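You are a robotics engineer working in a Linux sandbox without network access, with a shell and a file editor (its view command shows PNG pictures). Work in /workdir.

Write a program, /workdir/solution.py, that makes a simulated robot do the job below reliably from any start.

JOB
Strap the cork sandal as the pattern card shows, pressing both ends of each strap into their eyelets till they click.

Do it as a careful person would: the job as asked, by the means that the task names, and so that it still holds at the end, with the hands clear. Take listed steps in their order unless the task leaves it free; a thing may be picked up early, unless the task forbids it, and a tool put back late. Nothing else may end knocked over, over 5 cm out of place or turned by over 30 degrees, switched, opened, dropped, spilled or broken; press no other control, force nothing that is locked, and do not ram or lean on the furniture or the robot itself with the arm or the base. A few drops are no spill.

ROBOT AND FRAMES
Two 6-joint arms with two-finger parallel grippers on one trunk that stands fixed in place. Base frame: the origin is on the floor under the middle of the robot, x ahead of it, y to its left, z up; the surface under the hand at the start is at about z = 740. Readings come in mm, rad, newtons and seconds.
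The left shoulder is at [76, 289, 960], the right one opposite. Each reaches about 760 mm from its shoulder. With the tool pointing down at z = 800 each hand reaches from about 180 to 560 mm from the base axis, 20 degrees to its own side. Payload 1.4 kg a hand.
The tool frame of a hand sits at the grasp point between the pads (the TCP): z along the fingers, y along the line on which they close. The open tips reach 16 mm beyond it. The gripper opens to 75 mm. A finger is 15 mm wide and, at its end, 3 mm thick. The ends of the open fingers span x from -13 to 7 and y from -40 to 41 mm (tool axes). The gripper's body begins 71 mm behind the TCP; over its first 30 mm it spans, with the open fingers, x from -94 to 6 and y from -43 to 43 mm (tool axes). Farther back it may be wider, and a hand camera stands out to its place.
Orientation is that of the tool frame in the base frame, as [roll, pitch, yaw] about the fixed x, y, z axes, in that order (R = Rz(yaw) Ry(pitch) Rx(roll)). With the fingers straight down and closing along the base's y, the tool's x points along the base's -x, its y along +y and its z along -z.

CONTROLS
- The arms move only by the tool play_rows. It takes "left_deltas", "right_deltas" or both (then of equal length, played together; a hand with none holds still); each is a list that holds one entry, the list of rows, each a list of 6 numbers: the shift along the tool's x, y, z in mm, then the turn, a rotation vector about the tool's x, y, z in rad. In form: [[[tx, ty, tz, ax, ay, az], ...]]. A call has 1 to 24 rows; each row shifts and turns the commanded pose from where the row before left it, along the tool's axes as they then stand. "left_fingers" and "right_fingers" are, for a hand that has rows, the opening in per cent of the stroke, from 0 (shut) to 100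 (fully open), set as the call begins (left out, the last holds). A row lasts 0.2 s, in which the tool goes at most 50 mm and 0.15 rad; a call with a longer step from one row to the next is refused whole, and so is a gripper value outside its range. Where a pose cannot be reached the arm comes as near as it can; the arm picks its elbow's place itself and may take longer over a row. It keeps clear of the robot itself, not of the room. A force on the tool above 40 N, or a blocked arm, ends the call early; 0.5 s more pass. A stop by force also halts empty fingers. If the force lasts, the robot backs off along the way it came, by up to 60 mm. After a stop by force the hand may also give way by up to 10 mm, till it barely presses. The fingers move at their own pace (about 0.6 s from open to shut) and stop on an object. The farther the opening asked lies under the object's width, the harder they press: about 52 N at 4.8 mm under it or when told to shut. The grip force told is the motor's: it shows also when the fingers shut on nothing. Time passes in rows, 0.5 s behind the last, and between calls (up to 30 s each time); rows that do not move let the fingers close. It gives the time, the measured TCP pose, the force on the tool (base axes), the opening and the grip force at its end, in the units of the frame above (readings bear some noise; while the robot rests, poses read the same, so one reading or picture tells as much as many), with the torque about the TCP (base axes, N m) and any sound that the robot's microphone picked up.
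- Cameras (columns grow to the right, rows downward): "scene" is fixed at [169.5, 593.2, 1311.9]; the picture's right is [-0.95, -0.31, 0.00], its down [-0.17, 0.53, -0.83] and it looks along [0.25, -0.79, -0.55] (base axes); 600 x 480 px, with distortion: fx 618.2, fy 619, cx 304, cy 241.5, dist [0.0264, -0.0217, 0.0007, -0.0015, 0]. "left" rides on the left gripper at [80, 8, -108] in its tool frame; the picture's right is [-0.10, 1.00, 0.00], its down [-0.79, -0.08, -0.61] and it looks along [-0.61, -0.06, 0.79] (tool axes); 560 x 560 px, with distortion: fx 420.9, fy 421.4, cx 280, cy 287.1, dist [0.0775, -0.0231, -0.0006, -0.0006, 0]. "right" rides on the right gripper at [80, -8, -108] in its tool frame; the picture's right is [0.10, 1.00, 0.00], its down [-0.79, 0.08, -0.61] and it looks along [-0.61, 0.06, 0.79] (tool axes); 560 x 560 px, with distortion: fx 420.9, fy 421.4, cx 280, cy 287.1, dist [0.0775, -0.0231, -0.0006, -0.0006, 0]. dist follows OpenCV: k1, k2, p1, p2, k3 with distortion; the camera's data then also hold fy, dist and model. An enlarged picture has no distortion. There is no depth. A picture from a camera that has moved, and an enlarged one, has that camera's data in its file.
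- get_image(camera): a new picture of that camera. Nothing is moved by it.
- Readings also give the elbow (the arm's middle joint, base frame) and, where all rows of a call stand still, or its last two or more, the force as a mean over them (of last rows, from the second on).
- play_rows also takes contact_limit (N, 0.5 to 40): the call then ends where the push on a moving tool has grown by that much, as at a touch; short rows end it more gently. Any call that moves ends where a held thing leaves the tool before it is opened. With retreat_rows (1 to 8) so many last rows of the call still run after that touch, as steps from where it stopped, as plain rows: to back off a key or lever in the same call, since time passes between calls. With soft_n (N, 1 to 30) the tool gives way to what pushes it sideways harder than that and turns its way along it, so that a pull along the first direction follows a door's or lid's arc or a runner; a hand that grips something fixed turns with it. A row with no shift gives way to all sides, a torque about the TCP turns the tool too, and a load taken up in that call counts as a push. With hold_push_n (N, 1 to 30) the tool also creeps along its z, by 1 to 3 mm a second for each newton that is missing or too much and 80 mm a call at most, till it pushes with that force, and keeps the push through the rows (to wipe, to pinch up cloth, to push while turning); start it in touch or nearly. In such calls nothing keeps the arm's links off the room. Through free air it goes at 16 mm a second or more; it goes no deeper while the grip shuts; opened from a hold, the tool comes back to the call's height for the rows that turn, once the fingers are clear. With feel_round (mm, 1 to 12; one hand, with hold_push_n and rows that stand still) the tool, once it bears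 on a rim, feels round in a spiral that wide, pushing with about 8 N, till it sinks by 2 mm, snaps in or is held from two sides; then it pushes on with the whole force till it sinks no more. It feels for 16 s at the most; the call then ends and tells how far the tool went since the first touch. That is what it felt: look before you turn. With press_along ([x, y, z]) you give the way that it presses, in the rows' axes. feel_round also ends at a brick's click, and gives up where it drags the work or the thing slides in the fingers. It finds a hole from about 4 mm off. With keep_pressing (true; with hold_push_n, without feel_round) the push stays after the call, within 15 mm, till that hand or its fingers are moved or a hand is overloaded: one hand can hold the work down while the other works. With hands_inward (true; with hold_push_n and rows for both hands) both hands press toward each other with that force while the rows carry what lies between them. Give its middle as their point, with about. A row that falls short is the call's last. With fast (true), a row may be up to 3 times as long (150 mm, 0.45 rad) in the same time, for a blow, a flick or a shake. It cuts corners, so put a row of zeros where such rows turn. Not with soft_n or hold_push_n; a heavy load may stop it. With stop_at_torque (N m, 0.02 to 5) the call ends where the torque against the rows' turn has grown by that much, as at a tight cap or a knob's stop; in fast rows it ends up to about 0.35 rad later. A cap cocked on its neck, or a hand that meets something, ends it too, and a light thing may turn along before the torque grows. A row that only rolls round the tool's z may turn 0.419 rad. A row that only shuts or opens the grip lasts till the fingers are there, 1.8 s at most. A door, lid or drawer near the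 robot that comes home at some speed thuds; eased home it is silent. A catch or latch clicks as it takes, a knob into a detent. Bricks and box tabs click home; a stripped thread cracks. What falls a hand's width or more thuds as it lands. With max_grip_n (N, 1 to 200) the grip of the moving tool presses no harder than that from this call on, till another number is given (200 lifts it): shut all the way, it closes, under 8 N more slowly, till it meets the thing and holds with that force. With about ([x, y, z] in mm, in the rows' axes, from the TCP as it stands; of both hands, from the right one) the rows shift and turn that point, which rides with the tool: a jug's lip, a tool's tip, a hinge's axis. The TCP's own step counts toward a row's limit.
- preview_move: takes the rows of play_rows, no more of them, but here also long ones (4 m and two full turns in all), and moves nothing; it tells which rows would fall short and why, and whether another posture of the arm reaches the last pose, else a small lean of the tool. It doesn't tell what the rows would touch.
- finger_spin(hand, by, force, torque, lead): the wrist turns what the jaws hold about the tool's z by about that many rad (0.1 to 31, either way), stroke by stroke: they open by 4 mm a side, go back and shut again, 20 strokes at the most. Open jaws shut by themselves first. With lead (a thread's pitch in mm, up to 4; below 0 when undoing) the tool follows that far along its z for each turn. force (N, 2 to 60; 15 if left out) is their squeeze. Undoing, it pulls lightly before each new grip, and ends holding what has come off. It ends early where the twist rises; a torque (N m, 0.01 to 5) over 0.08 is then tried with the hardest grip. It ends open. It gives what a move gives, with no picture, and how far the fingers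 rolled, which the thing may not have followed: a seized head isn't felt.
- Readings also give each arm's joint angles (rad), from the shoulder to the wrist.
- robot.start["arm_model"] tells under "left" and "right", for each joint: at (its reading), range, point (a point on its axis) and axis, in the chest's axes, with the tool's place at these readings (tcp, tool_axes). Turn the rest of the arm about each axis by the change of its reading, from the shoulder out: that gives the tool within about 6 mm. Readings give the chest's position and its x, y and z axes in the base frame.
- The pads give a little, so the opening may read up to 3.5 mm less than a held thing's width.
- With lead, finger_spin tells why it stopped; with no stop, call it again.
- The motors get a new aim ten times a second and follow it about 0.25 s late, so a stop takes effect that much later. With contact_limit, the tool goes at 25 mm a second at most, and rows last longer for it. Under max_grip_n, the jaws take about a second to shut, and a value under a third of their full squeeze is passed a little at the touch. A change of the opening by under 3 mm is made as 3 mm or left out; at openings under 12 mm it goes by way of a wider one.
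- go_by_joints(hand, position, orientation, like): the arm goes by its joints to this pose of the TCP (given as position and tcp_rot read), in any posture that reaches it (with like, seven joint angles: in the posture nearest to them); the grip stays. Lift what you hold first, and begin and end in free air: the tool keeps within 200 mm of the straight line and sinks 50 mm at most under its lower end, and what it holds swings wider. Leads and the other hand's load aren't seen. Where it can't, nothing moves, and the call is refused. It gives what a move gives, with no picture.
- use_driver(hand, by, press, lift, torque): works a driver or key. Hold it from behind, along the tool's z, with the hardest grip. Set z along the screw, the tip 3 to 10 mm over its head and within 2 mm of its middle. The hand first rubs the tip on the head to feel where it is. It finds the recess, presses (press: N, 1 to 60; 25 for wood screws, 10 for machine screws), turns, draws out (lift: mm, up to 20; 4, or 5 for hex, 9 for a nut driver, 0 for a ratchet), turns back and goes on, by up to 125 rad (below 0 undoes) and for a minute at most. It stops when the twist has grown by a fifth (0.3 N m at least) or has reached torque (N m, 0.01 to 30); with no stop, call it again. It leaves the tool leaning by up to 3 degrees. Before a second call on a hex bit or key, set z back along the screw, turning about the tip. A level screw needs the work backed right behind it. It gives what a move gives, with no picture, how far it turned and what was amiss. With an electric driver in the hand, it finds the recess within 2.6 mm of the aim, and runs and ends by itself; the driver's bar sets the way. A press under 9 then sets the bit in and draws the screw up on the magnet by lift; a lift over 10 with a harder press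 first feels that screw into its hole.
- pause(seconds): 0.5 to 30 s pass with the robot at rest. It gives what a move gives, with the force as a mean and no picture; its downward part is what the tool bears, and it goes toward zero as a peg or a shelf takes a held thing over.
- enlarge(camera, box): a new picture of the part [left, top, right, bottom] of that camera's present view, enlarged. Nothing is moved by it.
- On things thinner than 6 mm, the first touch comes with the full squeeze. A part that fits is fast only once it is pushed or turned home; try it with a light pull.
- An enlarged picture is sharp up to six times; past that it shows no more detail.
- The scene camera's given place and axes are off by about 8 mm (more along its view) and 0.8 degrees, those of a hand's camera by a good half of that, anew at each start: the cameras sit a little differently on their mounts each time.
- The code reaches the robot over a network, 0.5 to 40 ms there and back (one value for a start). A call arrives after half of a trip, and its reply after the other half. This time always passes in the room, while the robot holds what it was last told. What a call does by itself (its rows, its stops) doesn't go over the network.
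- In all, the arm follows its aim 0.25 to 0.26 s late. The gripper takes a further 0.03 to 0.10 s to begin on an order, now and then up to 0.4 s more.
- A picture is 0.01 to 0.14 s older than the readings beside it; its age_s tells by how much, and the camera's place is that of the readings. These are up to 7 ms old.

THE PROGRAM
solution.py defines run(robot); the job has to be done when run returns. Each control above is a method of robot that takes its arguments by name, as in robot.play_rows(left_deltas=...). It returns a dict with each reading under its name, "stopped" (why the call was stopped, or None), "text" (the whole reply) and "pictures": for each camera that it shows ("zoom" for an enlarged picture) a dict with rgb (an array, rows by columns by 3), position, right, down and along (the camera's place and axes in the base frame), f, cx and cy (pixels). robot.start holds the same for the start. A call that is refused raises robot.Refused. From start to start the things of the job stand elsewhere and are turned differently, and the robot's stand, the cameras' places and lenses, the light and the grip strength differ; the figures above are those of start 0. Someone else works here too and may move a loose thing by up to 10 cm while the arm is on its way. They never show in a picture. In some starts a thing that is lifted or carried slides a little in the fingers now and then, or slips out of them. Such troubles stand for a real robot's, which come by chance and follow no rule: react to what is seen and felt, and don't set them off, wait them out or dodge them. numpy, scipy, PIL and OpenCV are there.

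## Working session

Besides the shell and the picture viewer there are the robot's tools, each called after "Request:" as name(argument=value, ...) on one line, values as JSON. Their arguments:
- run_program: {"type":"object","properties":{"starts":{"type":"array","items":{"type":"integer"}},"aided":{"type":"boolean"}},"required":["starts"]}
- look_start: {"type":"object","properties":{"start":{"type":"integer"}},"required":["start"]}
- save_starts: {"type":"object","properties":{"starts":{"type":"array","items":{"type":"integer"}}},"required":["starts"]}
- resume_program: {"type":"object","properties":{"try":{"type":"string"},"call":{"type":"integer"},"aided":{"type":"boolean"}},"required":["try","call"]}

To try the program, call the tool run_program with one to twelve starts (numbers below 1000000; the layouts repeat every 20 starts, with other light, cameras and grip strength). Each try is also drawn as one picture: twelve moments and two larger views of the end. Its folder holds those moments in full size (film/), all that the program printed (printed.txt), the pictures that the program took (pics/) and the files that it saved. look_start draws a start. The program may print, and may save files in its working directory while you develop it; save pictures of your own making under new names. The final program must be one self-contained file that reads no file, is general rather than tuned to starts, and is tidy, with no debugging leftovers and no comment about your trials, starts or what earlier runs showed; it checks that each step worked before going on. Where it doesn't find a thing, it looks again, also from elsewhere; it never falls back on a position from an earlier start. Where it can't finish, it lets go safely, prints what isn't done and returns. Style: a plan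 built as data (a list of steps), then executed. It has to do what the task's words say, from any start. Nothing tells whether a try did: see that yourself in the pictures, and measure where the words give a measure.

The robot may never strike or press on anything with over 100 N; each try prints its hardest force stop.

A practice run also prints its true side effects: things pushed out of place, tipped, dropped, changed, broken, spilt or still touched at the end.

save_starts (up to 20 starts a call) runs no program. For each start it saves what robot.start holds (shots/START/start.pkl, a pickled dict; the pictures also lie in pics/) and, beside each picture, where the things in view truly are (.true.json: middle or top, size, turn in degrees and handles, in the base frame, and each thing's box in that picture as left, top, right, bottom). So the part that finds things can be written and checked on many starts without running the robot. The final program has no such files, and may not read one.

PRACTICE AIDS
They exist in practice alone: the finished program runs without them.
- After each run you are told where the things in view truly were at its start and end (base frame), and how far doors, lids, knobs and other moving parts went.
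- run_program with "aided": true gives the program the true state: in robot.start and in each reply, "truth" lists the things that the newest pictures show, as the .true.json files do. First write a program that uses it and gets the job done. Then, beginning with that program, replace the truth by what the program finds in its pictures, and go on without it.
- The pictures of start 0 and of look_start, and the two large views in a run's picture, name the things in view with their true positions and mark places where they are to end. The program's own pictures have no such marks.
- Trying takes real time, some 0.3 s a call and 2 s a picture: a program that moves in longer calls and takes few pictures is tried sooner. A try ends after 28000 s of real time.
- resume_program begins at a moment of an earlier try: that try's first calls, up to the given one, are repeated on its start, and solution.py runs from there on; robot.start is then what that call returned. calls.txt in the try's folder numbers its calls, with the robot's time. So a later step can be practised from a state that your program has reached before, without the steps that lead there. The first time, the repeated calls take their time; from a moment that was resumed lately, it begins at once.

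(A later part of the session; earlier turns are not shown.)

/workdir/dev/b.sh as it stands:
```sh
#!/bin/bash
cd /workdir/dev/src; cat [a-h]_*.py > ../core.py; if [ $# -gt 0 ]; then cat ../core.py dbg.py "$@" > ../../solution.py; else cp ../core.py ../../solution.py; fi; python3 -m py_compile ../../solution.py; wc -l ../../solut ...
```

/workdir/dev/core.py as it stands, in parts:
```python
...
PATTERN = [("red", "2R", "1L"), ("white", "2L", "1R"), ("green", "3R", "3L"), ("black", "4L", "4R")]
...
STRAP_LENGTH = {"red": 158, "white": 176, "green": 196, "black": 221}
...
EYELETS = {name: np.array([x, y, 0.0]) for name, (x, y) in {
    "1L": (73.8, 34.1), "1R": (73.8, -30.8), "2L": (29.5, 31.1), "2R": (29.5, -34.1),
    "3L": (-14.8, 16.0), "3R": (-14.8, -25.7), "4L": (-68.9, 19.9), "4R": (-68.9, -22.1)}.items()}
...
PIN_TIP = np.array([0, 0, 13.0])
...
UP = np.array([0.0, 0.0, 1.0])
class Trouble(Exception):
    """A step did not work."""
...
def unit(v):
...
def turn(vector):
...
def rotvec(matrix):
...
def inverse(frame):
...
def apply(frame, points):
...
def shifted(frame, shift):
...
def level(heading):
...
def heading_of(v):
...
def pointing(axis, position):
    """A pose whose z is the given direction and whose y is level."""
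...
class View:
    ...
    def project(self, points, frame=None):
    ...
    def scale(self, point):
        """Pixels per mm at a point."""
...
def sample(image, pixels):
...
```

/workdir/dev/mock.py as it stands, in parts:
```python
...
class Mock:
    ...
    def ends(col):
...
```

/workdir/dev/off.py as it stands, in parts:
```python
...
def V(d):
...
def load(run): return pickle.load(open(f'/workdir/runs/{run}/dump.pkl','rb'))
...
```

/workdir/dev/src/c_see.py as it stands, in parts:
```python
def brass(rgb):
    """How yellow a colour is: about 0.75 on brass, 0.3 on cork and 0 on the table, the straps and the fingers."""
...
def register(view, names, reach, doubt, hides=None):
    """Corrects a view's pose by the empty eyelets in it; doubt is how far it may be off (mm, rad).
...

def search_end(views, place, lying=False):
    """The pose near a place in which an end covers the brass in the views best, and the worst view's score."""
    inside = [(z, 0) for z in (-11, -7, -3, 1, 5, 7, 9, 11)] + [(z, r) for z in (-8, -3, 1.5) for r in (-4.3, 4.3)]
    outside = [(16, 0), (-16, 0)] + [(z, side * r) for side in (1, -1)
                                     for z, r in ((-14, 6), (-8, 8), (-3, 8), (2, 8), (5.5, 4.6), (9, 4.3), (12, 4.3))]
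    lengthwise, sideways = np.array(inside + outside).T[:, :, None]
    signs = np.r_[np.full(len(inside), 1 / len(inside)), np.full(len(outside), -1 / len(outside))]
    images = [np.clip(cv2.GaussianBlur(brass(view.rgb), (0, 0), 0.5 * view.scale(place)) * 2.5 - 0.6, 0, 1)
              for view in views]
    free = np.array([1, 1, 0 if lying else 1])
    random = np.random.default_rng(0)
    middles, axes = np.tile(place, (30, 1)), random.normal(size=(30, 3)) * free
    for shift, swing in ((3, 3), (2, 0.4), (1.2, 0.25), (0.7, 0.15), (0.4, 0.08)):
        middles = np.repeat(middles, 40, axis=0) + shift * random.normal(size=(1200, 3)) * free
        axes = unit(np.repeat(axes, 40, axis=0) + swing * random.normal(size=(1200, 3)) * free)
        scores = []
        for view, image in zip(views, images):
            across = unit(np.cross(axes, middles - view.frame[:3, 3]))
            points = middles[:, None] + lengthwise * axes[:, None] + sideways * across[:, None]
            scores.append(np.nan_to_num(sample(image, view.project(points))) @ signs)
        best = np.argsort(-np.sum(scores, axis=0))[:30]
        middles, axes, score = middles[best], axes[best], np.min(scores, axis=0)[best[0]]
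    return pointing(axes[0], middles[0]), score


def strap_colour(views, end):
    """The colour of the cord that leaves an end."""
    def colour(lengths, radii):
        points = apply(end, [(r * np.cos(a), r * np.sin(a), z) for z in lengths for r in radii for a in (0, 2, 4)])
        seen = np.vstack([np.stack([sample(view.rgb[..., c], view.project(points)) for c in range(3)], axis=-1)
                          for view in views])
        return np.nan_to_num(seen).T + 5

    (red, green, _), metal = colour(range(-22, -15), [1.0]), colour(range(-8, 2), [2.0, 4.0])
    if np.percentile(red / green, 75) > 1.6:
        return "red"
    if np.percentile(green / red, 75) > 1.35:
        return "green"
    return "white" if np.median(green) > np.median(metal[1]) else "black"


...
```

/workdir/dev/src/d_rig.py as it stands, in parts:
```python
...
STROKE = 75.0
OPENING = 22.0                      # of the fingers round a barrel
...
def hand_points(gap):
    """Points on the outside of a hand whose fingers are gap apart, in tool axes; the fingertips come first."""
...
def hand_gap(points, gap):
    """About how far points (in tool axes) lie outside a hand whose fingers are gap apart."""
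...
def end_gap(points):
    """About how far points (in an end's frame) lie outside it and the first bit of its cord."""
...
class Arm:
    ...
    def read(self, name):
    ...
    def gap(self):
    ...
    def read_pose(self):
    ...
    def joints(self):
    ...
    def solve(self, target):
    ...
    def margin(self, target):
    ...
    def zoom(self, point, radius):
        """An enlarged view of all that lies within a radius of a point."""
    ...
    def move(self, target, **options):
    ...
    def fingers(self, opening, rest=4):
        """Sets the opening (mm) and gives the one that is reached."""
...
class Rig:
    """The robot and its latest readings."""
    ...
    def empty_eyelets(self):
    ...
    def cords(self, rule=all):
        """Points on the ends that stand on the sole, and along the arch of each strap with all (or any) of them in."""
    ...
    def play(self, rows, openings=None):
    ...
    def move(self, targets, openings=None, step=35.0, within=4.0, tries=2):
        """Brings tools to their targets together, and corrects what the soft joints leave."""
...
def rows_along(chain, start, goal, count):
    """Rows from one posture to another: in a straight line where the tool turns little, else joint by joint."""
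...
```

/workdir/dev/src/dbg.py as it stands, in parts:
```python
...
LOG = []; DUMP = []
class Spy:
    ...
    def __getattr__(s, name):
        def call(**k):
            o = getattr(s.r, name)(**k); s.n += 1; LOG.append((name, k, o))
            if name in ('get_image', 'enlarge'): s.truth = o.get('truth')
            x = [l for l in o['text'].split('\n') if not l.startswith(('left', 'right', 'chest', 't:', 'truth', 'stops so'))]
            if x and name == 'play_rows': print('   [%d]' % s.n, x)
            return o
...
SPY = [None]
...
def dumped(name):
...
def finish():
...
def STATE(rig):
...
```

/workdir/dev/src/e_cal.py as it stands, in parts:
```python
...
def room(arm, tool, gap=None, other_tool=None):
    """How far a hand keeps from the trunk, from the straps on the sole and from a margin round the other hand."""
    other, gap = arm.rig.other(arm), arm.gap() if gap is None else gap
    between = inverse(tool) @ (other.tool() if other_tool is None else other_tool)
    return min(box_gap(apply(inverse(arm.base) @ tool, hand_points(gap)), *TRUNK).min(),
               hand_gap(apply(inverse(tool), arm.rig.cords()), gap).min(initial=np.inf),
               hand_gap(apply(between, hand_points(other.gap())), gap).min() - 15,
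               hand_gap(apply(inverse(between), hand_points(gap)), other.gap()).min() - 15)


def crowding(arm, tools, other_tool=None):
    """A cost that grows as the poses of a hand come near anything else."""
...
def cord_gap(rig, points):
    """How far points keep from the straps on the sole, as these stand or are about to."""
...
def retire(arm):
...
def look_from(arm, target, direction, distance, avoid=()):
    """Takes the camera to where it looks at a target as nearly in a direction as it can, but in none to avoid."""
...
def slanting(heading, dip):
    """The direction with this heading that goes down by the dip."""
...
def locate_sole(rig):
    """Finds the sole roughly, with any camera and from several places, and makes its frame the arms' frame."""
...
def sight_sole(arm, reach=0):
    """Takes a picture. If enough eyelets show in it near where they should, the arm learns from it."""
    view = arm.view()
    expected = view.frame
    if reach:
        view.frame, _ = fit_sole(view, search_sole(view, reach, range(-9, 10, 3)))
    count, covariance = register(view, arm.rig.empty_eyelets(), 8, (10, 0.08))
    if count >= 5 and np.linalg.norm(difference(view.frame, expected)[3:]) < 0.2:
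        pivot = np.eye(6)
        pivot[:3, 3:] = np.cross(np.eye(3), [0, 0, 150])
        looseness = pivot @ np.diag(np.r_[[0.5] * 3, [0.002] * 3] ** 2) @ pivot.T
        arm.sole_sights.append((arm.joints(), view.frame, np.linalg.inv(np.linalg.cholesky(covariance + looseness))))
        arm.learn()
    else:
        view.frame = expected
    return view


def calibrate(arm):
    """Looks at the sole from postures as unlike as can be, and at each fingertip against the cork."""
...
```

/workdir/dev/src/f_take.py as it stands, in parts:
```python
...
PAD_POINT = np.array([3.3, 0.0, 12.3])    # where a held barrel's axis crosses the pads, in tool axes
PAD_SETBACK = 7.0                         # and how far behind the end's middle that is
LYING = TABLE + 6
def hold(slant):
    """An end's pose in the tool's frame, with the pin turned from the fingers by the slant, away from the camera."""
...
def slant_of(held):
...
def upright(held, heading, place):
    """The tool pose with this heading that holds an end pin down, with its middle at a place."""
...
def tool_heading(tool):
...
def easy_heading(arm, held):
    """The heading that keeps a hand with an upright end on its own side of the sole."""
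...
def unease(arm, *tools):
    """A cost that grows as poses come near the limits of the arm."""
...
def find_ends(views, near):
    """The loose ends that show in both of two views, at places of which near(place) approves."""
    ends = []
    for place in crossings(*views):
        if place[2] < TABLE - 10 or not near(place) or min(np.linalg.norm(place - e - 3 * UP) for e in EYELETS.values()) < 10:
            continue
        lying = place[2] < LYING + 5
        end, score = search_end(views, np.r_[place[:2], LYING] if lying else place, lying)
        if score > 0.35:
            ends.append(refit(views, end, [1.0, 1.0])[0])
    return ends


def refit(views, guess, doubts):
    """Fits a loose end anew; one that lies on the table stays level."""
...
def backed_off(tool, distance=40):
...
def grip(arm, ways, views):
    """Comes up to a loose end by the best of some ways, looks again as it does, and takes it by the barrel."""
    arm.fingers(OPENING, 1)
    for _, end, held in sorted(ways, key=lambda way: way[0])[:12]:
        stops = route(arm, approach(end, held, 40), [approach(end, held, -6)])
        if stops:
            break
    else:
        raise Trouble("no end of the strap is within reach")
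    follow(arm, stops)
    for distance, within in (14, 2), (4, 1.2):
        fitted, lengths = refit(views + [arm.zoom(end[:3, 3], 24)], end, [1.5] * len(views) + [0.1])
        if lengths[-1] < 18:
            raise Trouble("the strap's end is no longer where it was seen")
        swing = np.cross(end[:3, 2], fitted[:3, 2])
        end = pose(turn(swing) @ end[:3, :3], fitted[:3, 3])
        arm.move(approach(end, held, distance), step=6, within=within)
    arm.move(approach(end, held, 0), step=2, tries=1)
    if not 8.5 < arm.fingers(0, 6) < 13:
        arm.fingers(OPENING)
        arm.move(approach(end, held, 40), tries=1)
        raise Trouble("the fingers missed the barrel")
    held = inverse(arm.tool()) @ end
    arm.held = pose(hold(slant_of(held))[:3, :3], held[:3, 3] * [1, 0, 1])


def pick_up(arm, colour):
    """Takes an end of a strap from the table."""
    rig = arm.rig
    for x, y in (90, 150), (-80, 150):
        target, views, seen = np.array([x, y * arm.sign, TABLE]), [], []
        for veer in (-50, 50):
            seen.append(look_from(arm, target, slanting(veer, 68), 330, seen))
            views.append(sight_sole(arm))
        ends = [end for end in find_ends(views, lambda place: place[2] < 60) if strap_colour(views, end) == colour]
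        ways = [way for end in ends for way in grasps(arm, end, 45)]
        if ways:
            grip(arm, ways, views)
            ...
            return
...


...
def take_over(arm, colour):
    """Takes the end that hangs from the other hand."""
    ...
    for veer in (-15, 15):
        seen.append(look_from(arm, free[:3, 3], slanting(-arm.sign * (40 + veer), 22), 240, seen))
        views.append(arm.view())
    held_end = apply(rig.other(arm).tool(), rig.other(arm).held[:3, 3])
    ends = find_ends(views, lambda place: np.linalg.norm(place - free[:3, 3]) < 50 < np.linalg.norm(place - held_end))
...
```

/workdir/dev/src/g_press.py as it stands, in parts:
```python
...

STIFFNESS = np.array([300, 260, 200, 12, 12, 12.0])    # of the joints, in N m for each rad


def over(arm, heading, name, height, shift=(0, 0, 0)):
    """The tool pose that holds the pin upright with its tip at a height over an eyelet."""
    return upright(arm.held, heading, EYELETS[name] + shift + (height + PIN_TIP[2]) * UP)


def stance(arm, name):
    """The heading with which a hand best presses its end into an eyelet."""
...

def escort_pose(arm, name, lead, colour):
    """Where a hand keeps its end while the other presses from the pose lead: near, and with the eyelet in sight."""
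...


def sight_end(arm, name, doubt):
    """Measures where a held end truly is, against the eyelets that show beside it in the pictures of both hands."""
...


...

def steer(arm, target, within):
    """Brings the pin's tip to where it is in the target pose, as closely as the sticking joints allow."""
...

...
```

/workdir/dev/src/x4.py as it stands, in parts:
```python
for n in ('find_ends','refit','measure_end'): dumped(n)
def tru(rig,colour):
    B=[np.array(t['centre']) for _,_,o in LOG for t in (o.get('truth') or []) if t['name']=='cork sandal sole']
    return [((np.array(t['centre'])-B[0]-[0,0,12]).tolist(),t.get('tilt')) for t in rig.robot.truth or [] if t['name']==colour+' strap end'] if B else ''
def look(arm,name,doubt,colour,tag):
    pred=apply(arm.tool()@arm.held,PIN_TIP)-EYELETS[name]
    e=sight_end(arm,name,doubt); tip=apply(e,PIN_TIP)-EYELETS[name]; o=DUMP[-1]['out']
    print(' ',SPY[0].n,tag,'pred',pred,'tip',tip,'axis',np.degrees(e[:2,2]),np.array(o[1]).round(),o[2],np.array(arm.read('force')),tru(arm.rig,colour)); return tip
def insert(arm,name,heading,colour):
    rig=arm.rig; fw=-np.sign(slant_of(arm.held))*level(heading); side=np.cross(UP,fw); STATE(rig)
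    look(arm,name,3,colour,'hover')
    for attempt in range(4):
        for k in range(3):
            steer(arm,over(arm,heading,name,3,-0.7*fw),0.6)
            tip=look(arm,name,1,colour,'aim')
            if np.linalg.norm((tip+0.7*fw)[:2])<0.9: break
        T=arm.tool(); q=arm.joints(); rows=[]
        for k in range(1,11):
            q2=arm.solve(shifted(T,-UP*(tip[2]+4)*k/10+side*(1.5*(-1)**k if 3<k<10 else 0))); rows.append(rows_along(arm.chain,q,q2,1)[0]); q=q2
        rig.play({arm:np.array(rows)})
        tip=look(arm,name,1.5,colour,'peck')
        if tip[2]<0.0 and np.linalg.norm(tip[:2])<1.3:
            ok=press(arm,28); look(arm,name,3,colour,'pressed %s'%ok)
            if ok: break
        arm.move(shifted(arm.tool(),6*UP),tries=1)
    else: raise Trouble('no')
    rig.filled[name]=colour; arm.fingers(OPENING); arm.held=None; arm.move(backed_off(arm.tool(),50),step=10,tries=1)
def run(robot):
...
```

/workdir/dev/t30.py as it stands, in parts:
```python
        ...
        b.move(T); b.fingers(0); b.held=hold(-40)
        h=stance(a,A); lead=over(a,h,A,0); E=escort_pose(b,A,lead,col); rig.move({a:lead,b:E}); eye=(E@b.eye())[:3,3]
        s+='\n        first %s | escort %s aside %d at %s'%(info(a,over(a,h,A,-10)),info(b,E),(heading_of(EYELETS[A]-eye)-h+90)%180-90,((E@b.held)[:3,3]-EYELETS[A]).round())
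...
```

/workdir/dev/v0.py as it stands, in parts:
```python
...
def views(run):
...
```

```bash
cd /workdir && cat > dev/sub.py <<'E'
def sub(f,a,b):
    f='/workdir/dev/src/'+f; s=open(f).read(); assert s.count(a)==1,(f,a,s.count(a)); open(f,'w').write(s.replace(a,b))
def between(f,a,b,new):
    f='/workdir/dev/src/'+f; s=open(f).read(); i=s.index(a); j=s.index(b,i+1) if b else len(s); open(f,'w').write(s[:i]+new+s[j:])
E
python3 - <<'E'
exec(open('/workdir/dev/sub.py').read())
between('c_see.py','def search_end(','def strap_colour(','''def brassiness(view, place):
    """How surely each pixel shows brass, blurred by half a mm at a place."""
    return np.clip(cv2.GaussianBlur(brass(view.rgb), (0, 0), 0.5 * view.scale(place)) * 2.5 - 0.6, 0, 1)


def cover(view, image, middles, axes):
    """For many poses of an end: how much more brass a view shows inside its outline than just outside."""
    inside = [(z, 0) for z in (-11, -7, -3, 1, 5, 7, 9, 11)] + [(z, r) for z in (-8, -3, 1.5) for r in (-4.3, 4.3)]
    outside = [(16, 0), (-16, 0)] + [(z, side * r) for side in (1, -1)
                                     for z, r in ((-14, 6), (-8, 8), (-3, 8), (2, 8), (5.5, 4.6), (9, 4.3), (12, 4.3))]
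    lengthwise, sideways = np.array(inside + outside).T[:, :, None]
    across = unit(np.cross(axes, middles - view.frame[:3, 3]))
    points = middles[:, None] + lengthwise * axes[:, None] + sideways * across[:, None]
    values = np.nan_to_num(sample(image, view.project(points)))
    return values[:, :len(inside)].mean(axis=1) - values[:, len(inside):].mean(axis=1)


def search_end(views, place, lying):
    """The pose near a place in which an end covers the brass in the views best, and the worst view's score."""
    images = [brassiness(view, place) for view in views]
    free = np.array([1, 1, 0 if lying else 1])
    random = np.random.default_rng(0)
    middles, axes = np.tile(place, (30, 1)), random.normal(size=(30, 3)) * free
    for shift, swing in ((3, 3), (2, 0.4), (1.2, 0.25), (0.7, 0.15), (0.4, 0.08)):
        middles = np.repeat(middles, 40, axis=0) + shift * random.normal(size=(1200, 3)) * free
        axes = unit(np.repeat(axes, 40, axis=0) + swing * random.normal(size=(1200, 3)) * free)
        scores = [cover(view, image, middles, axes) for view, image in zip(views, images)]
        best = np.argsort(-np.sum(scores, axis=0))[:30]
        middles, axes, score = middles[best], axes[best], np.min(scores, axis=0)[best[0]]
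    return pointing(axes[0], middles[0]), score


def misplacement(view, end, reach):
    """The shift across the line of sight that lays an end best on the brass in a view."""
    steps = np.arange(-reach, reach + 0.1, 0.5)
    shifts = np.array(list(itertools.product(steps, steps))) @ pointing(end[:3, 3] - view.frame[:3, 3], 0)[:3, :2].T
    scores = cover(view, brassiness(view, end[:3, 3]), end[:3, 3] + shifts, np.tile(end[:3, 2], (len(shifts), 1)))
    return shifts[scores.argmax()]


''')
sub('f_take.py','PAD_SETBACK = 7.0 ','PAD_SETBACK = 8.0 ')
sub('f_take.py','''            ends.append(refit(views, end, [1.0, 1.0])[0])''','''            end, lengths = refit(views, end, [1.0, 1.0])
            ends += [end] * (min(lengths) > 24)''')
sub('f_take.py','''        fitted, lengths = refit(views + [arm.zoom(end[:3, 3], 24)], end, [1.5] * len(views) + [0.1])
''','''        close = arm.zoom(end[:3, 3], 30)
        shift = misplacement(close, end, distance - 2)
        for view in views:
            view.frame = shifted(view.frame, shift)
        fitted, lengths = refit(views + [close], shifted(end, shift), [1.5] * len(views) + [0.1])
''')
sub('f_take.py','''        views.append(arm.view())
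''','''        views.append(sight_sole(arm))
''')
sub('e_cal.py','''    count, covariance = register(view, arm.rig.empty_eyelets(), 8, (10, 0.08))
    if count >= 5 and''','''    names = arm.rig.empty_eyelets()
    count, covariance = register(view, names, 8, (10, 0.08))
    if count >= np.clip(len(names) - 2, 2, 5) and''')
sub('e_cal.py','''               hand_gap(apply(between, hand_points(other.gap())), gap).min() - 15,
               hand_gap(apply(inverse(between), hand_points(gap)), other.gap()).min() - 15)''','''               (hand_gap(apply(between, hand_points(other.gap())), gap) - HAND_MARGINS).min(),
               (hand_gap(apply(inverse(between), hand_points(gap)), other.gap()) - HAND_MARGINS).min())''')
sub('d_rig.py','''TRUNK = ''','''HAND_MARGINS = np.repeat([15, 22], [18, 81])    # that the robot keeps between a hand's points and the other hand
TRUNK = ''')
between('g_press.py','STIFFNESS =','def over(','''STIFFNESS = np.array([300, 260, 200, 12, 12, 12.0])    # of the joints, in N m for each rad
GIVE = np.array([0, 0, 0, 0.01, 0.016, 0])             # what they give that the motors don't read, in rad for each N m
ENTERED = 2.2                                          # a pin that is this deep is surely in its hole


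''')
between('g_press.py','def escort_pose(','def sight_end(','''def escort_pose(arm, colour, name, own, lead):
    """Where a hand keeps its end while the other, from the pose lead, presses into the eyelet of that name.

    There the cord is slack, that eyelet is in sight, and the way to the hand's own eyelet is free.
    """
    eyelet, ways = EYELETS[name], []
    for bearing, distance, height in itertools.product(range(-50, 51, 10), (0.4, 0.45), (0.22, 0.28)):
        place = eyelet + STRAP_LENGTH[colour] * (height * UP - distance * level(tool_heading(lead) + bearing))
        path = np.linspace(place, EYELETS[own] + 30 * UP, 12)
        hindrance = 5 * max(20 - cord_gap(arm.rig, np.vstack([path, path - 13 * UP])), 0) + abs(bearing) / 3
        for veer in range(-45, 46, 9):
            tool = upright(arm.held, easy_heading(arm, arm.held) + veer, place)
            eye = tool @ arm.eye()
            ray = apply(inverse(eye), eyelet)
            if np.abs(ray[:2]).max() < 0.55 * ray[2] and arm.margin(tool) > 0.05:
                lines = np.vstack([np.linspace(eyelet + z * UP, eye[:3, 3], 40)[6:32] for z in (0, 25)])
                sight = min(hand_gap(apply(inverse(tool), lines), arm.gap()).min(), cord_gap(arm.rig, lines),
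                            end_gap(apply(inverse(tool @ arm.held), lines)).min())
                aside = abs((heading_of(eyelet - eye[:3, 3]) - tool_heading(lead) + 90) % 180 - 90)
                ways.append((unease(arm, tool) + crowding(arm, [tool], lead) + 3 * max(15 - sight, 0)
                             + max(45 - aside, 0) / 2 + hindrance, tool))
    if not ways:
        raise Trouble(f"the {arm.side} hand has no place beside eyelet {name}")
    return min(ways, key=lambda way: way[0])[1]


''')
between('g_press.py','def steer(',None,'''def tip_offset(arm, name):
    """Where the held pin's tip is, seen from the middle of an eyelet."""
    return apply(arm.tool() @ arm.held, PIN_TIP) - EYELETS[name]


def steer(arm, target, within):
    """Brings the pin's tip to where it is in the target pose, as closely as the sticking joints allow."""
    tip = apply(arm.held, PIN_TIP)
    for _ in range(5):
        arm.move(target, step=8, tries=1)
        if np.linalg.norm((apply(arm.tool(), tip) - apply(target, tip)) * [1, 1, 0.4]) < within:
            return


def peck(arm, name, heading):
    """Comes down on an eyelet in a zigzag, aiming a little short: the tip slides ahead when it touches."""
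    ahead = -np.sign(slant_of(arm.held)) * level(heading)
    for _ in range(3):
        steer(arm, over(arm, heading, name, 3, -0.7 * ahead), 0.6)
        sight_end(arm, name, 1)
        miss = tip_offset(arm, name) + 0.7 * ahead
        if np.linalg.norm(miss[:2]) < 0.9:
            break
    swings = np.array([0, 0, 0, 0, 1, -1, 1, -1, 1, -1, 0])[:, None] * 1.5 * np.cross(UP, ahead)
    shifts = swings - np.linspace(0, 1, len(swings))[:, None] * (miss + 4 * UP)
    postures = [arm.solve(shifted(arm.tool(), shift)) for shift in shifts]
    arm.rig.play({arm: np.vstack([rows_along(arm.chain, a, b, 1) for a, b in zip(postures, postures[1:])])})


def press(arm, name):
    """Pushes straight down with a growing force, until the pin snaps or proves to be beside its hole."""
    rig, snaps = arm.rig, arm.rig.snaps
    axes, command, force = arm.read_pose()[:3, :3], arm.joints(), np.array(arm.read("force"))
    for push in np.r_[4:27:1.5, [27] * 2]:
        jacobian, lack = arm.chain.jacobian(arm.joints()), push * UP - force
        bend = jacobian @ (GIVE * jacobian[2] * push)
        step = np.r_[-0.4 * lack[:2], -np.clip(0.6 * lack[2], 0, 3), 0, 0, 0]
        righting = np.r_[0, 0, 0, 0.5 * rotvec(turn(-bend[3:]) @ axes @ arm.read_pose()[:3, :3].T)]
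        goal = command + jacobian.T @ step / STIFFNESS + np.linalg.solve(jacobian, righting)
        rig.play({arm: np.vstack([rows_along(arm.chain, command, goal, 1), np.zeros((3, 6))])})
        command, force = goal, np.array(arm.read("mean force"))
        if rig.snaps > snaps or push > 11 and tip_offset(arm, name)[2] + 1000 * bend[2] > -ENTERED:
            break
    for share in (0.5, 1):
        goal = command + share * (arm.joints() - command)
        rig.play({arm: rows_along(arm.chain, command, goal, 3)})
        command = goal
    return rig.snaps > snaps


def shift_grip(arm):
    """Takes an end that stands in its eyelet higher up, so that the fingers no longer meet the sole."""
    end = arm.tool() @ arm.held
    arm.fingers(OPENING)
    arm.move(shifted(arm.tool(), 2.5 * UP), within=1)
    arm.fingers(0, 6)
    arm.held = inverse(arm.tool()) @ end


def plug(arm, colour, name, heading):
    """Presses the held end into an eyelet and lets go. A pin that has entered is never drawn back: the sole would lift."""
    sight_end(arm, name, 3)
    for _ in range(12):
        depth = -tip_offset(arm, name)[2]
        if depth < ENTERED:
            if depth > -3:
                arm.move(shifted(arm.tool(), 5 * UP), tries=1)
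            peck(arm, name, heading)
        elif depth > 6:
            shift_grip(arm)
        if press(arm, name):
            arm.rig.filled[name], arm.held = colour, None
            arm.fingers(OPENING)
            arm.move(backed_off(arm.tool(), 50), step=10, tries=1)
            return
    raise Trouble(f"the {colour} strap did not snap into eyelet {name}")


def press_first(arm, colour, name, last):
    """Both hands carry the strap down to the sole, and one presses its end in."""
    other, heading = arm.rig.other(arm), stance(arm, name)
    targets = {arm: over(arm, heading, name, 10, 20 * np.sign(slant_of(arm.held)) * level(heading)),
               other: escort_pose(other, colour, name, last, over(arm, heading, name, 0))}
    rise = 20 + arm.rig.cords()[:, 2].max(initial=20)
    arm.rig.move({hand: shifted(tool, (rise - 20 * (hand is other)) * UP) for hand, tool in targets.items()}, step=15, tries=1)
    arm.rig.move(targets, step=12)
    plug(arm, colour, name, heading)
    retire(arm)


def press_last(arm, colour, name):
    """Presses the other end in while the free hand watches."""
    other, heading = arm.rig.other(arm), stance(arm, name)
    arm.move(over(arm, heading, name, 22), step=12, tries=1)
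    arm.move(over(arm, heading, name, 10), step=12)
    other.fingers(STROKE, 1)
    look_from(other, EYELETS[name], slanting(heading - other.sign * 70, 30), 260)
    plug(arm, colour, name, heading)
    retire(other)
    retire(arm)
''')
open('/workdir/dev/src/x4.py','w').write('''for n in ('find_ends','refit','measure_end'): dumped(n)
def tru(rig,colour=''):
    B=[np.array(t['centre']) for _,_,o in LOG for t in (o.get('truth') or []) if t['name']=='cork sandal sole']
    return [(np.array(t['centre'])-B[0]-[0,0,12],t.get('tilt')) for t in rig.robot.truth or [] if t['name'].endswith(colour+' strap end')] if B else []
_sight=sight_end
def sight_end(arm,name,doubt):
    pred=tip_offset(arm,name); e=_sight(arm,name,doubt); o=DUMP[-1]['out']; T=sorted(tru(arm.rig),key=lambda t:np.linalg.norm(t[0]-e[:3,3]))[:1]
    print(' ',SPY[0].n,name,'pred',pred.round(1),'tip',tip_offset(arm,name).round(1),np.degrees(e[:2,2]).round(),np.array(o[1]).round(),np.array(o[2]),[((t[0]-EYELETS[name]-13*UP).round(1).tolist(),t[1]) for t in T])
_press=press
def press(arm,name):
    a=tip_offset(arm,name); n=SPY[0].n; ok=_press(arm,name); print(' ',SPY[0].n,'press',ok,SPY[0].n-n,a.round(1),tip_offset(arm,name).round(1)); return ok
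def off(arm): return (hold(slant_of(arm.held))[:3,:3].T@(arm.held[:3,3]-hold(slant_of(arm.held))[:3,3])).round(1)
def run(robot):
    robot = SPY[0] = Spy(robot); rig = Rig(robot)
    try:
        locate_sole(rig)
        for arm in rig.arms: calibrate(arm)
        STATE(rig)
        for colour,A,B in PATTERN:
            a=rig.left if A[1]=='L' else rig.right; b=rig.other(a)
            pick_up(a,colour); print(colour,'picked',a.gap(),off(a),robot.n); STATE(rig)
            take_over(b,colour); print('taken',b.gap(),off(b),robot.n); STATE(rig)
            press_first(a,colour,A,B); press_last(b,colour,B)
            print('done',colour,robot.n,rig.reading['t'],round(time.process_time()))
    except Exception: traceback.print_exc()
    finish()
''')
s=open('/workdir/dev/src/dbg.py').read().replace("if x and name == 'play_rows'","if x and x != ['heard: snap'] and name == 'play_rows'"); open('/workdir/dev/src/dbg.py','w').write(s)
E
sed -i 's/escort_pose(b,A,lead,col)/escort_pose(b,col,A,B,lead)/' dev/t30.py && dev/b.sh x4.py && python3 dev/t30.py 0 2 9 7
```

```text
1380 ../../solution.py
layout 0 [335. -69. 772.]
red   pick  74 a3 y -78 spin  0 h  16 m0.35 r 15 c  3 | pres [  3. -31. 122.] h -74 m0.60 r111 c 98 | take  43 spin  0 h -75 m0.46 r 19 c 77
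        first h -75 m0.57 r 24 c  4 | escort h -77 m0.61 r 17 c 47 aside 6 at [-50.  50.  44.] | second h -51 m0.56 r 63 c  5 | obs aside 89 dip 29 dist 320 sight 14 t6
white pick  41 a0 y 151 spin  0 h  -7 m0.61 r 23 c  3 | pres [-25.  60. 145.] h  65 m0.39 r 96 c121 | take  18 spin  0 h  65 m0.67 r 17 c 77
        first h  69 m0.33 r 16 c  4 | escort h  95 m0.55 r 18 c 52 aside 36 at [ 38. -69.  49.] | second h  59 m0.66 r 11 c  5 | obs aside -83 dip 29 dist 320 sight 13 t7
green pick  36 a0 y-171 spin  0 h  -1 m0.64 r 72 c  3 | pres [-27. -61. 166.] h -74 m0.53 r 92 c142 | take  12 spin  0 h -75 m0.56 r 29 c 77
        first h -75 m0.62 r 19 c  4 | escort h -95 m0.64 r 31 c 57 aside -10 at [-37.  80.  55.] | second h -57 m0.64 r 25 c  5 | obs aside -74 dip 33 dist 320 sight 13 t7
black pick  28 a0 y 141 spin  0 h  17 m0.60 r 27 c  3 | pres [-55.  60. 192.] h  65 m0.33 r 86 c168 | take   3 spin -1 h  53 m0.44 r 22 c 77
        first h  59 m0.33 r 23 c  2 | escort h  95 m0.43 r 20 c 64 aside 23 at [-44. -77.  62.] | second h  87 m0.45 r 21 c  5 | obs aside 19 dip 43 dist 320 sight 7 t8
layout 2 [ 485 -119  772]
red   pick  36 a0 y-130 spin  0 h  -2 m0.53 r184 c  3 | pres [-87. -31. 122.] h -74 m0.47 r171 c 98 | take  47 spin  8 h -59 m0.32 r 14 c 75
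        first h -87 m0.34 r 27 c  4 | escort h -77 m0.32 r 20 c 47 aside 14 at [-39.  60.  44.] | second h -48 m0.22 r 64 c  5 | obs aside 86 dip 29 dist 320 sight 13 t4
white pick  36 a0 y 212 spin  0 h   1 m0.48 r117 c  3 | pres [-27.  91. 145.] h  75 m0.29 r107 c126 | take  23 spin  0 h  74 m0.46 r 17 c 77
        first h  78 m0.15 r 11 c  4 | escort h  50 m0.48 r  7 c 52 aside -5 at [ 24. -75.  49.] | second h  59 m0.42 r 11 c  5 | obs aside -83 dip 29 dist 320 sight 13 t6
green pick  48 a0 y-170 spin  0 h  22 m0.60 r 75 c  3 | pres [-29. -61. 166.] h -84 m0.34 r 93 c142 | take  26 spin  4 h -67 m0.28 r 18 c 76
        first h -75 m0.34 r 19 c  4 | escort h -41 m0.47 r 25 c 57 aside 18 at [-23.  85.  55.] | second h -51 m0.38 r 23 c  5 | obs aside 89 dip 29 dist 320 sight 14 t6
black pick  37 a0 y 138 spin  0 h   0 m0.35 r 43 c  3 | pres [-85.  60. 192.] h  65 m0.30 r 94 c168 | take   3 spin -1 h  53 m0.70 r 28 c 77
        first h  66 m0.31 r 25 c  4 | escort h   5 m0.56 r 19 c 64 aside -33 at [-40. -91.  62.] | second h  51 m0.69 r 22 c  5 | obs aside -89 dip 29 dist 320 sight 14 t7
layout 9 [435.  31. 772.]
red   pick  72 a3 y -72 spin  0 h   7 m0.55 r 97 c  1 | pres [-55. -30. 122.] h -64 m0.43 r164 c 98 | take  38 spin  0 h -65 m0.54 r 18 c 77
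        first h -75 m0.35 r 18 c  4 | escort h -77 m0.57 r 19 c 37 aside 6 at [-50.  50.  35.] | second h -51 m0.51 r 63 c  5 | obs aside 89 dip 29 dist 320 sight 14 t5
white pick  30 a0 y 217 spin  0 h  13 m0.67 r 86 c  3 | pres [-27.  61. 145.] h  74 m0.46 r 94 c121 | take  23 spin  0 h  74 m0.43 r 17 c 77
        first h  87 m0.30 r 20 c  4 | escort h  95 m0.33 r 19 c 52 aside 14 at [ 23. -76.  49.] | second h  59 m0.43 r 11 c  5 | obs aside -83 dip 29 dist 320 sight 13 t6
green pick  42 a0 y-175 spin  0 h   9 m0.59 r 86 c  3 | pres [-27. -61. 166.] h -75 m0.41 r 95 c142 | take  12 spin  0 h -75 m0.54 r 29 c 77
        first h -75 m0.35 r 19 c  4 | escort h -41 m0.68 r 25 c 57 aside 18 at [-23.  85.  55.] | second h -51 m0.63 r 23 c  5 | obs aside 89 dip 29 dist 320 sight 14 t8
black pick  35 a0 y 134 spin  0 h   3 m0.58 r 38 c  3 | pres [-57.  61. 192.] h  74 m0.43 r 93 c168 | take   6 spin -2 h  57 m0.61 r 24 c 77
        first h  75 m0.48 r 27 c  4 | escort h  32 m0.68 r 20 c 64 aside -24 at [-23. -85.  62.] | second h  51 m0.64 r 22 c  5 | obs aside -89 dip 29 dist 320 sight 14 t8
layout 7 [335.  31. 772.]
red   pick  31 a0 y-109 spin  0 h -12 m0.62 r 79 c  3 | pres [-25. -30. 122.] h -65 m0.42 r 94 c 98 | take  38 spin  0 h -65 m0.62 r 19 c 77
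        first h -75 m0.31 r 24 c  4 | escort h -77 m0.70 r 17 c 47 aside 6 at [-50.  50.  44.] | second h -51 m0.66 r 63 c  5 | obs aside 89 dip 29 dist 320 sight 14 t6
white pick  22 a0 y 206 spin  0 h  29 m0.69 r 69 c  3 | pres [-27.  61. 145.] h  74 m0.54 r 90 c121 | take  23 spin  0 h  74 m0.56 r 17 c 77
        first h  75 m0.52 r 17 c  4 | escort h  95 m0.48 r 19 c 52 aside 33 at [ 45. -65.  49.] | second h  59 m0.59 r 11 c  5 | obs aside -83 dip 29 dist 320 sight 13 t7
green pick  37 a0 y-159 spin  0 h   0 m0.65 r 63 c  3 | pres [-25. -60. 166.] h -64 m0.53 r 95 c142 | take   7 spin  0 h -65 m0.68 r 29 c 77
        first h -72 m0.28 r 18 c  4 | escort h -95 m0.70 r 23 c 57 aside -13 at [-37.  69.  55.] | second h -57 m0.58 r 25 c  5 | obs aside -75 dip 33 dist 320 sight 13 t8
black pick  38 a0 y 150 spin  0 h  -1 m0.67 r 56 c  3 | pres [-25.  60. 192.] h  64 m0.36 r 93 c168 | take   3 spin -1 h  53 m0.68 r 28 c 77
        first h  75 m0.34 r 29 c  4 | escort h  95 m0.61 r 27 c 64 aside 10 at [-37. -80.  62.] | second h  87 m0.69 r 21 c  5 | obs aside 24 dip 29 dist 320 sight 10 t9
```

Request:
run_program(starts=[0,9,2], aided=true)

```text
start 0: the program ran to its end; ended at 87 s after 75 calls; force stops 0; side effects: none; picture: runs/027_start0/film.png
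truly, at the start (base frame, mm): red strap middle [291.0, -170.0, 744.0]; red strap end middle [215.0, -192.0, 746.0], turned -73.0 degrees; red strap end middle [366.0, -147.0, 746.0], turned -73.0 degrees; white strap middle [290.0, 94.0, 744.0]; white strap end middle [203.0, 106.0, 746.0], turned -98.0 degrees; white strap end middle [378.0, 82.0, 746.0], turned -98.0 degrees; green strap middle [424.0, -238.0, 744.0]; green strap end middle [326.0, -235.0, 746.0], turned -92.0 degrees; green strap end middle [522.0, -240.0, 746.0], turned -92.0 degrees; black strap middle [317.0, 39.0, 743.0]; black strap end middle [211.0, 6.0, 746.0], turned -73.0 degrees; black strap end middle [422.0, 72.0, 746.0], turned -73.0 degrees; heel plate middle [324.0, 214.0, 759.0], turned 180.0 degrees; heel tip middle [246.0, 214.0, 762.0], turned 180.0 degrees; block heel middle [399.0, 214.0, 764.0], turned 180.0 degrees; cork sandal sole middle [335.0, -69.0, 760.0], turned 0.0 degrees
truly, at the end (base frame, mm): red strap middle [291.0, -170.0, 744.0]; red strap end middle [215.0, -192.0, 746.0], turned -73.0 degrees; red strap end middle [366.0, -147.0, 746.0], turned -73.0 degrees; white strap middle [290.0, 94.0, 744.0]; white strap end middle [203.0, 106.0, 746.0], turned -98.0 degrees; white strap end middle [378.0, 82.0, 746.0], turned -98.0 degrees; green strap middle [424.0, -238.0, 744.0]; green strap end middle [326.0, -235.0, 746.0], turned -92.0 degrees; green strap end middle [522.0, -240.0, 746.0], turned -92.0 degrees; black strap middle [317.0, 39.0, 743.0]; black strap end middle [211.0, 6.0, 746.0], turned -73.0 degrees; heel block middle [370.0, -430.0, 762.0], turned -90.0 degrees; parts board middle [325.0, 262.0, 752.0], turned -90.0 degrees; heel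 plate middle [324.0, 214.0, 759.0], turned 180.0 degrees; heel tip middle [246.0, 214.0, 762.0], turned 180.0 degrees; block heel middle [399.0, 214.0, 764.0], turned 180.0 degrees
Traceback (most recent call last):
  File "solution.py", line 1375, in run
    pick_up(a,colour); print(colour,'picked',a.gap(),off(a),robot.n); STATE(rig)
    ~~~~~~~^^^^^^^^^^
  File "solution.py", line 1090, in pick_up
    ends = [end for end in find_ends(views, lambda place: place[2] < 60) if strap_colour(views, end) == colour]
                           ~~~~~~~~~^^^^^^^^^^^^^^^^^^^^^^^^^^^^^^^^^^^^
  File "solution.py", line 1348, in g
    r = f(*a, **k); rec['out'] = plain(r); return r
  File "solution.py", line 1012, in find_ends
    ends += [end] * (min(lengths) > 24)
            ~~~~~~^~~~~~~~~~~~~~~~~~~~~
TypeError: can't multiply sequence by non-int of type 'numpy.bool'

start 9: the program ran to its end; ended at 90 s after 75 calls; force stops 0; side effects: none; picture: runs/027_start9/film.png
truly, at the start (base frame, mm): red strap middle [425.0, -52.0, 744.0]; red strap end middle [346.0, -63.0, 746.0], turned -82.0 degrees; red strap end middle [503.0, -41.0, 746.0], turned -82.0 degrees; white strap middle [408.0, 228.0, 744.0]; white strap end middle [322.0, 208.0, 746.0], turned -77.0 degrees; white strap end middle [494.0, 248.0, 746.0], turned -77.0 degrees; green strap middle [437.0, -161.0, 744.0]; green strap end middle [340.0, -177.0, 746.0], turned -80.0 degrees; green strap end middle [533.0, -144.0, 746.0], turned -80.0 degrees; black strap middle [426.0, 159.0, 743.0]; black strap end middle [315.0, 153.0, 746.0], turned -87.0 degrees; black strap end middle [536.0, 165.0, 746.0], turned -87.0 degrees; heel tip middle [346.0, 314.0, 762.0], turned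 180.0 degrees; heel plate middle [424.0, 314.0, 759.0], turned 180.0 degrees; cork sandal sole middle [435.0, 31.0, 760.0], turned 0.0 degrees; cork filler middle [357.0, 402.0, 759.0], turned -180.0 degrees
truly, at the end (base frame, mm): red strap middle [425.0, -52.0, 744.0]; red strap end middle [346.0, -63.0, 746.0], turned -82.0 degrees; red strap end middle [503.0, -41.0, 746.0], turned -82.0 degrees; white strap middle [408.0, 228.0, 744.0]; white strap end middle [322.0, 208.0, 746.0], turned -77.0 degrees; white strap end middle [494.0, 248.0, 746.0], turned -77.0 degrees; green strap middle [437.0, -161.0, 744.0]; green strap end middle [340.0, -177.0, 746.0], turned -80.0 degrees; green strap end middle [533.0, -144.0, 746.0], turned -80.0 degrees; black strap middle [426.0, 159.0, 743.0]; black strap end middle [315.0, 153.0, 746.0], turned -87.0 degrees; black strap end middle [536.0, 165.0, 746.0], turned -87.0 degrees; heel tip middle [346.0, 314.0, 762.0], turned 180.0 degrees; cork filler middle [357.0, 402.0, 759.0], turned -180.0 degrees; pattern card middle [668.0, -48.0, 860.0], turned -90.0 degrees; cork sandal sole middle [435.0, 31.0, 760.0], turned 0.0 degrees
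Traceback (most recent call last):
  File "solution.py", line 1375, in run
    pick_up(a,colour); print(colour,'picked',a.gap(),off(a),robot.n); STATE(rig)
    ~~~~~~~^^^^^^^^^^
  File "solution.py", line 1090, in pick_up
    ends = [end for end in find_ends(views, lambda place: place[2] < 60) if strap_colour(views, end) == colour]
                           ~~~~~~~~~^^^^^^^^^^^^^^^^^^^^^^^^^^^^^^^^^^^^
  File "solution.py", line 1348, in g
    r = f(*a, **k); rec['out'] = plain(r); return r
  File "solution.py", line 1012, in find_ends
    ends += [end] * (min(lengths) > 24)
            ~~~~~~^~~~~~~~~~~~~~~~~~~~~
TypeError: can't multiply sequence by non-int of type 'numpy.bool'

start 2: the program ran to its end; ended at 85 s after 77 calls; force stops 0; side effects: none; picture: runs/027_start2/film.png
truly, at the start (base frame, mm): red strap middle [509.0, -245.0, 744.0]; red strap end middle [430.0, -241.0, 746.0], turned -93.0 degrees; red strap end middle [588.0, -249.0, 746.0], turned -93.0 degrees; white strap middle [476.0, 90.0, 744.0]; white strap end middle [388.0, 89.0, 746.0], turned -89.0 degrees; white strap end middle [564.0, 93.0, 746.0], turned -89.0 degrees; green strap middle [450.0, -327.0, 744.0]; green strap end middle [359.0, -364.0, 746.0], turned -68.0 degrees; green strap end middle [540.0, -289.0, 746.0], turned -68.0 degrees; black strap middle [479.0, 18.0, 743.0]; black strap end middle [369.0, 18.0, 746.0], turned -90.0 degrees; black strap end middle [590.0, 19.0, 746.0], turned -90.0 degrees; unsoled court shoe middle [475.0, 371.0, 830.0], turned -180.0 degrees; stretcher handle middle [300.0, -538.0, 766.0], turned 90.0 degrees; leather sole middle [475.0, 495.0, 782.0], turned -180.0 degrees; spindle rest middle [300.0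, -640.0, 752.0], turned -90.0 degrees
truly, at the end (base frame, mm): red strap middle [509.0, -245.0, 744.0]; red strap end middle [430.0, -241.0, 746.0], turned -93.0 degrees; red strap end middle [588.0, -249.0, 746.0], turned -93.0 degrees; white strap middle [476.0, 90.0, 744.0]; white strap end middle [388.0, 89.0, 746.0], turned -89.0 degrees; white strap end middle [564.0, 93.0, 746.0], turned -89.0 degrees; green strap middle [450.0, -327.0, 744.0]; green strap end middle [540.0, -289.0, 746.0], turned -68.0 degrees; black strap middle [479.0, 18.0, 743.0]; black strap end middle [369.0, 18.0, 746.0], turned -90.0 degrees; black strap end middle [590.0, 19.0, 746.0], turned -90.0 degrees; unsoled court shoe middle [475.0, 371.0, 830.0], turned -180.0 degrees; heel block middle [520.0, -480.0, 762.0], turned -90.0 degrees; cork filler middle [407.0, 252.0, 759.0], turned -180.0 degrees; cork sandal sole middle [485.0, -119.0, 760.0], turned 0.0 degrees; heel tip middle [396.0, 164.0, 762.0], turned 180.0 degrees
Traceback (most recent call last):
  File "solution.py", line 1375, in run
    pick_up(a,colour); print(colour,'picked',a.gap(),off(a),robot.n); STATE(rig)
    ~~~~~~~^^^^^^^^^^
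  File "solution.py", line 1090, in pick_up
    ends = [end for end in find_ends(views, lambda place: place[2] < 60) if strap_colour(views, end) == colour]
                           ~~~~~~~~~^^^^^^^^^^^^^^^^^^^^^^^^^^^^^^^^^^^^
  File "solution.py", line 1348, in g
    r = f(*a, **k); rec['out'] = plain(r); return r
  File "solution.py", line 1012, in find_ends
    ends += [end] * (min(lengths) > 24)
            ~~~~~~^~~~~~~~~~~~~~~~~~~~~
TypeError: can't multiply sequence by non-int of type 'numpy.bool'
```

```bash
cd /workdir && python3 - <<'E'
exec(open('/workdir/dev/sub.py').read())
sub('f_take.py','''            ends += [end] * (min(lengths) > 24)''','''            if min(lengths) > 24:
                ends.append(end)''')
E
dev/b.sh x4.py; python3 - <<'E'
exec(open('/workdir/dev/off.py').read())
d=[d for d in load('026_start2') if d['name']=='refit'][-1]
vs=[V(v) for v in d['args'][0]]; end=d['args'][1]
s=misplacement(vs[-1],end,12); print(s)
for v in vs[:-1]: v.frame=shifted(v.frame,s)
e,l=refit(vs,shifted(end,s),[1.5,1.5,.1]); print(e[:3,3],e[:3,2],l)
print(len(find_ends(vs[:2],lambda p:True)))
E
```

```text
1381 ../../solution.py
[-5.38  3.02 -2.67]
[-106.73   76.02   83.68] [-0.07  0.53 -0.85] [np.float64(59.49999999999999), np.float64(49.0), np.float64(56.699999999999996)]
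3
```

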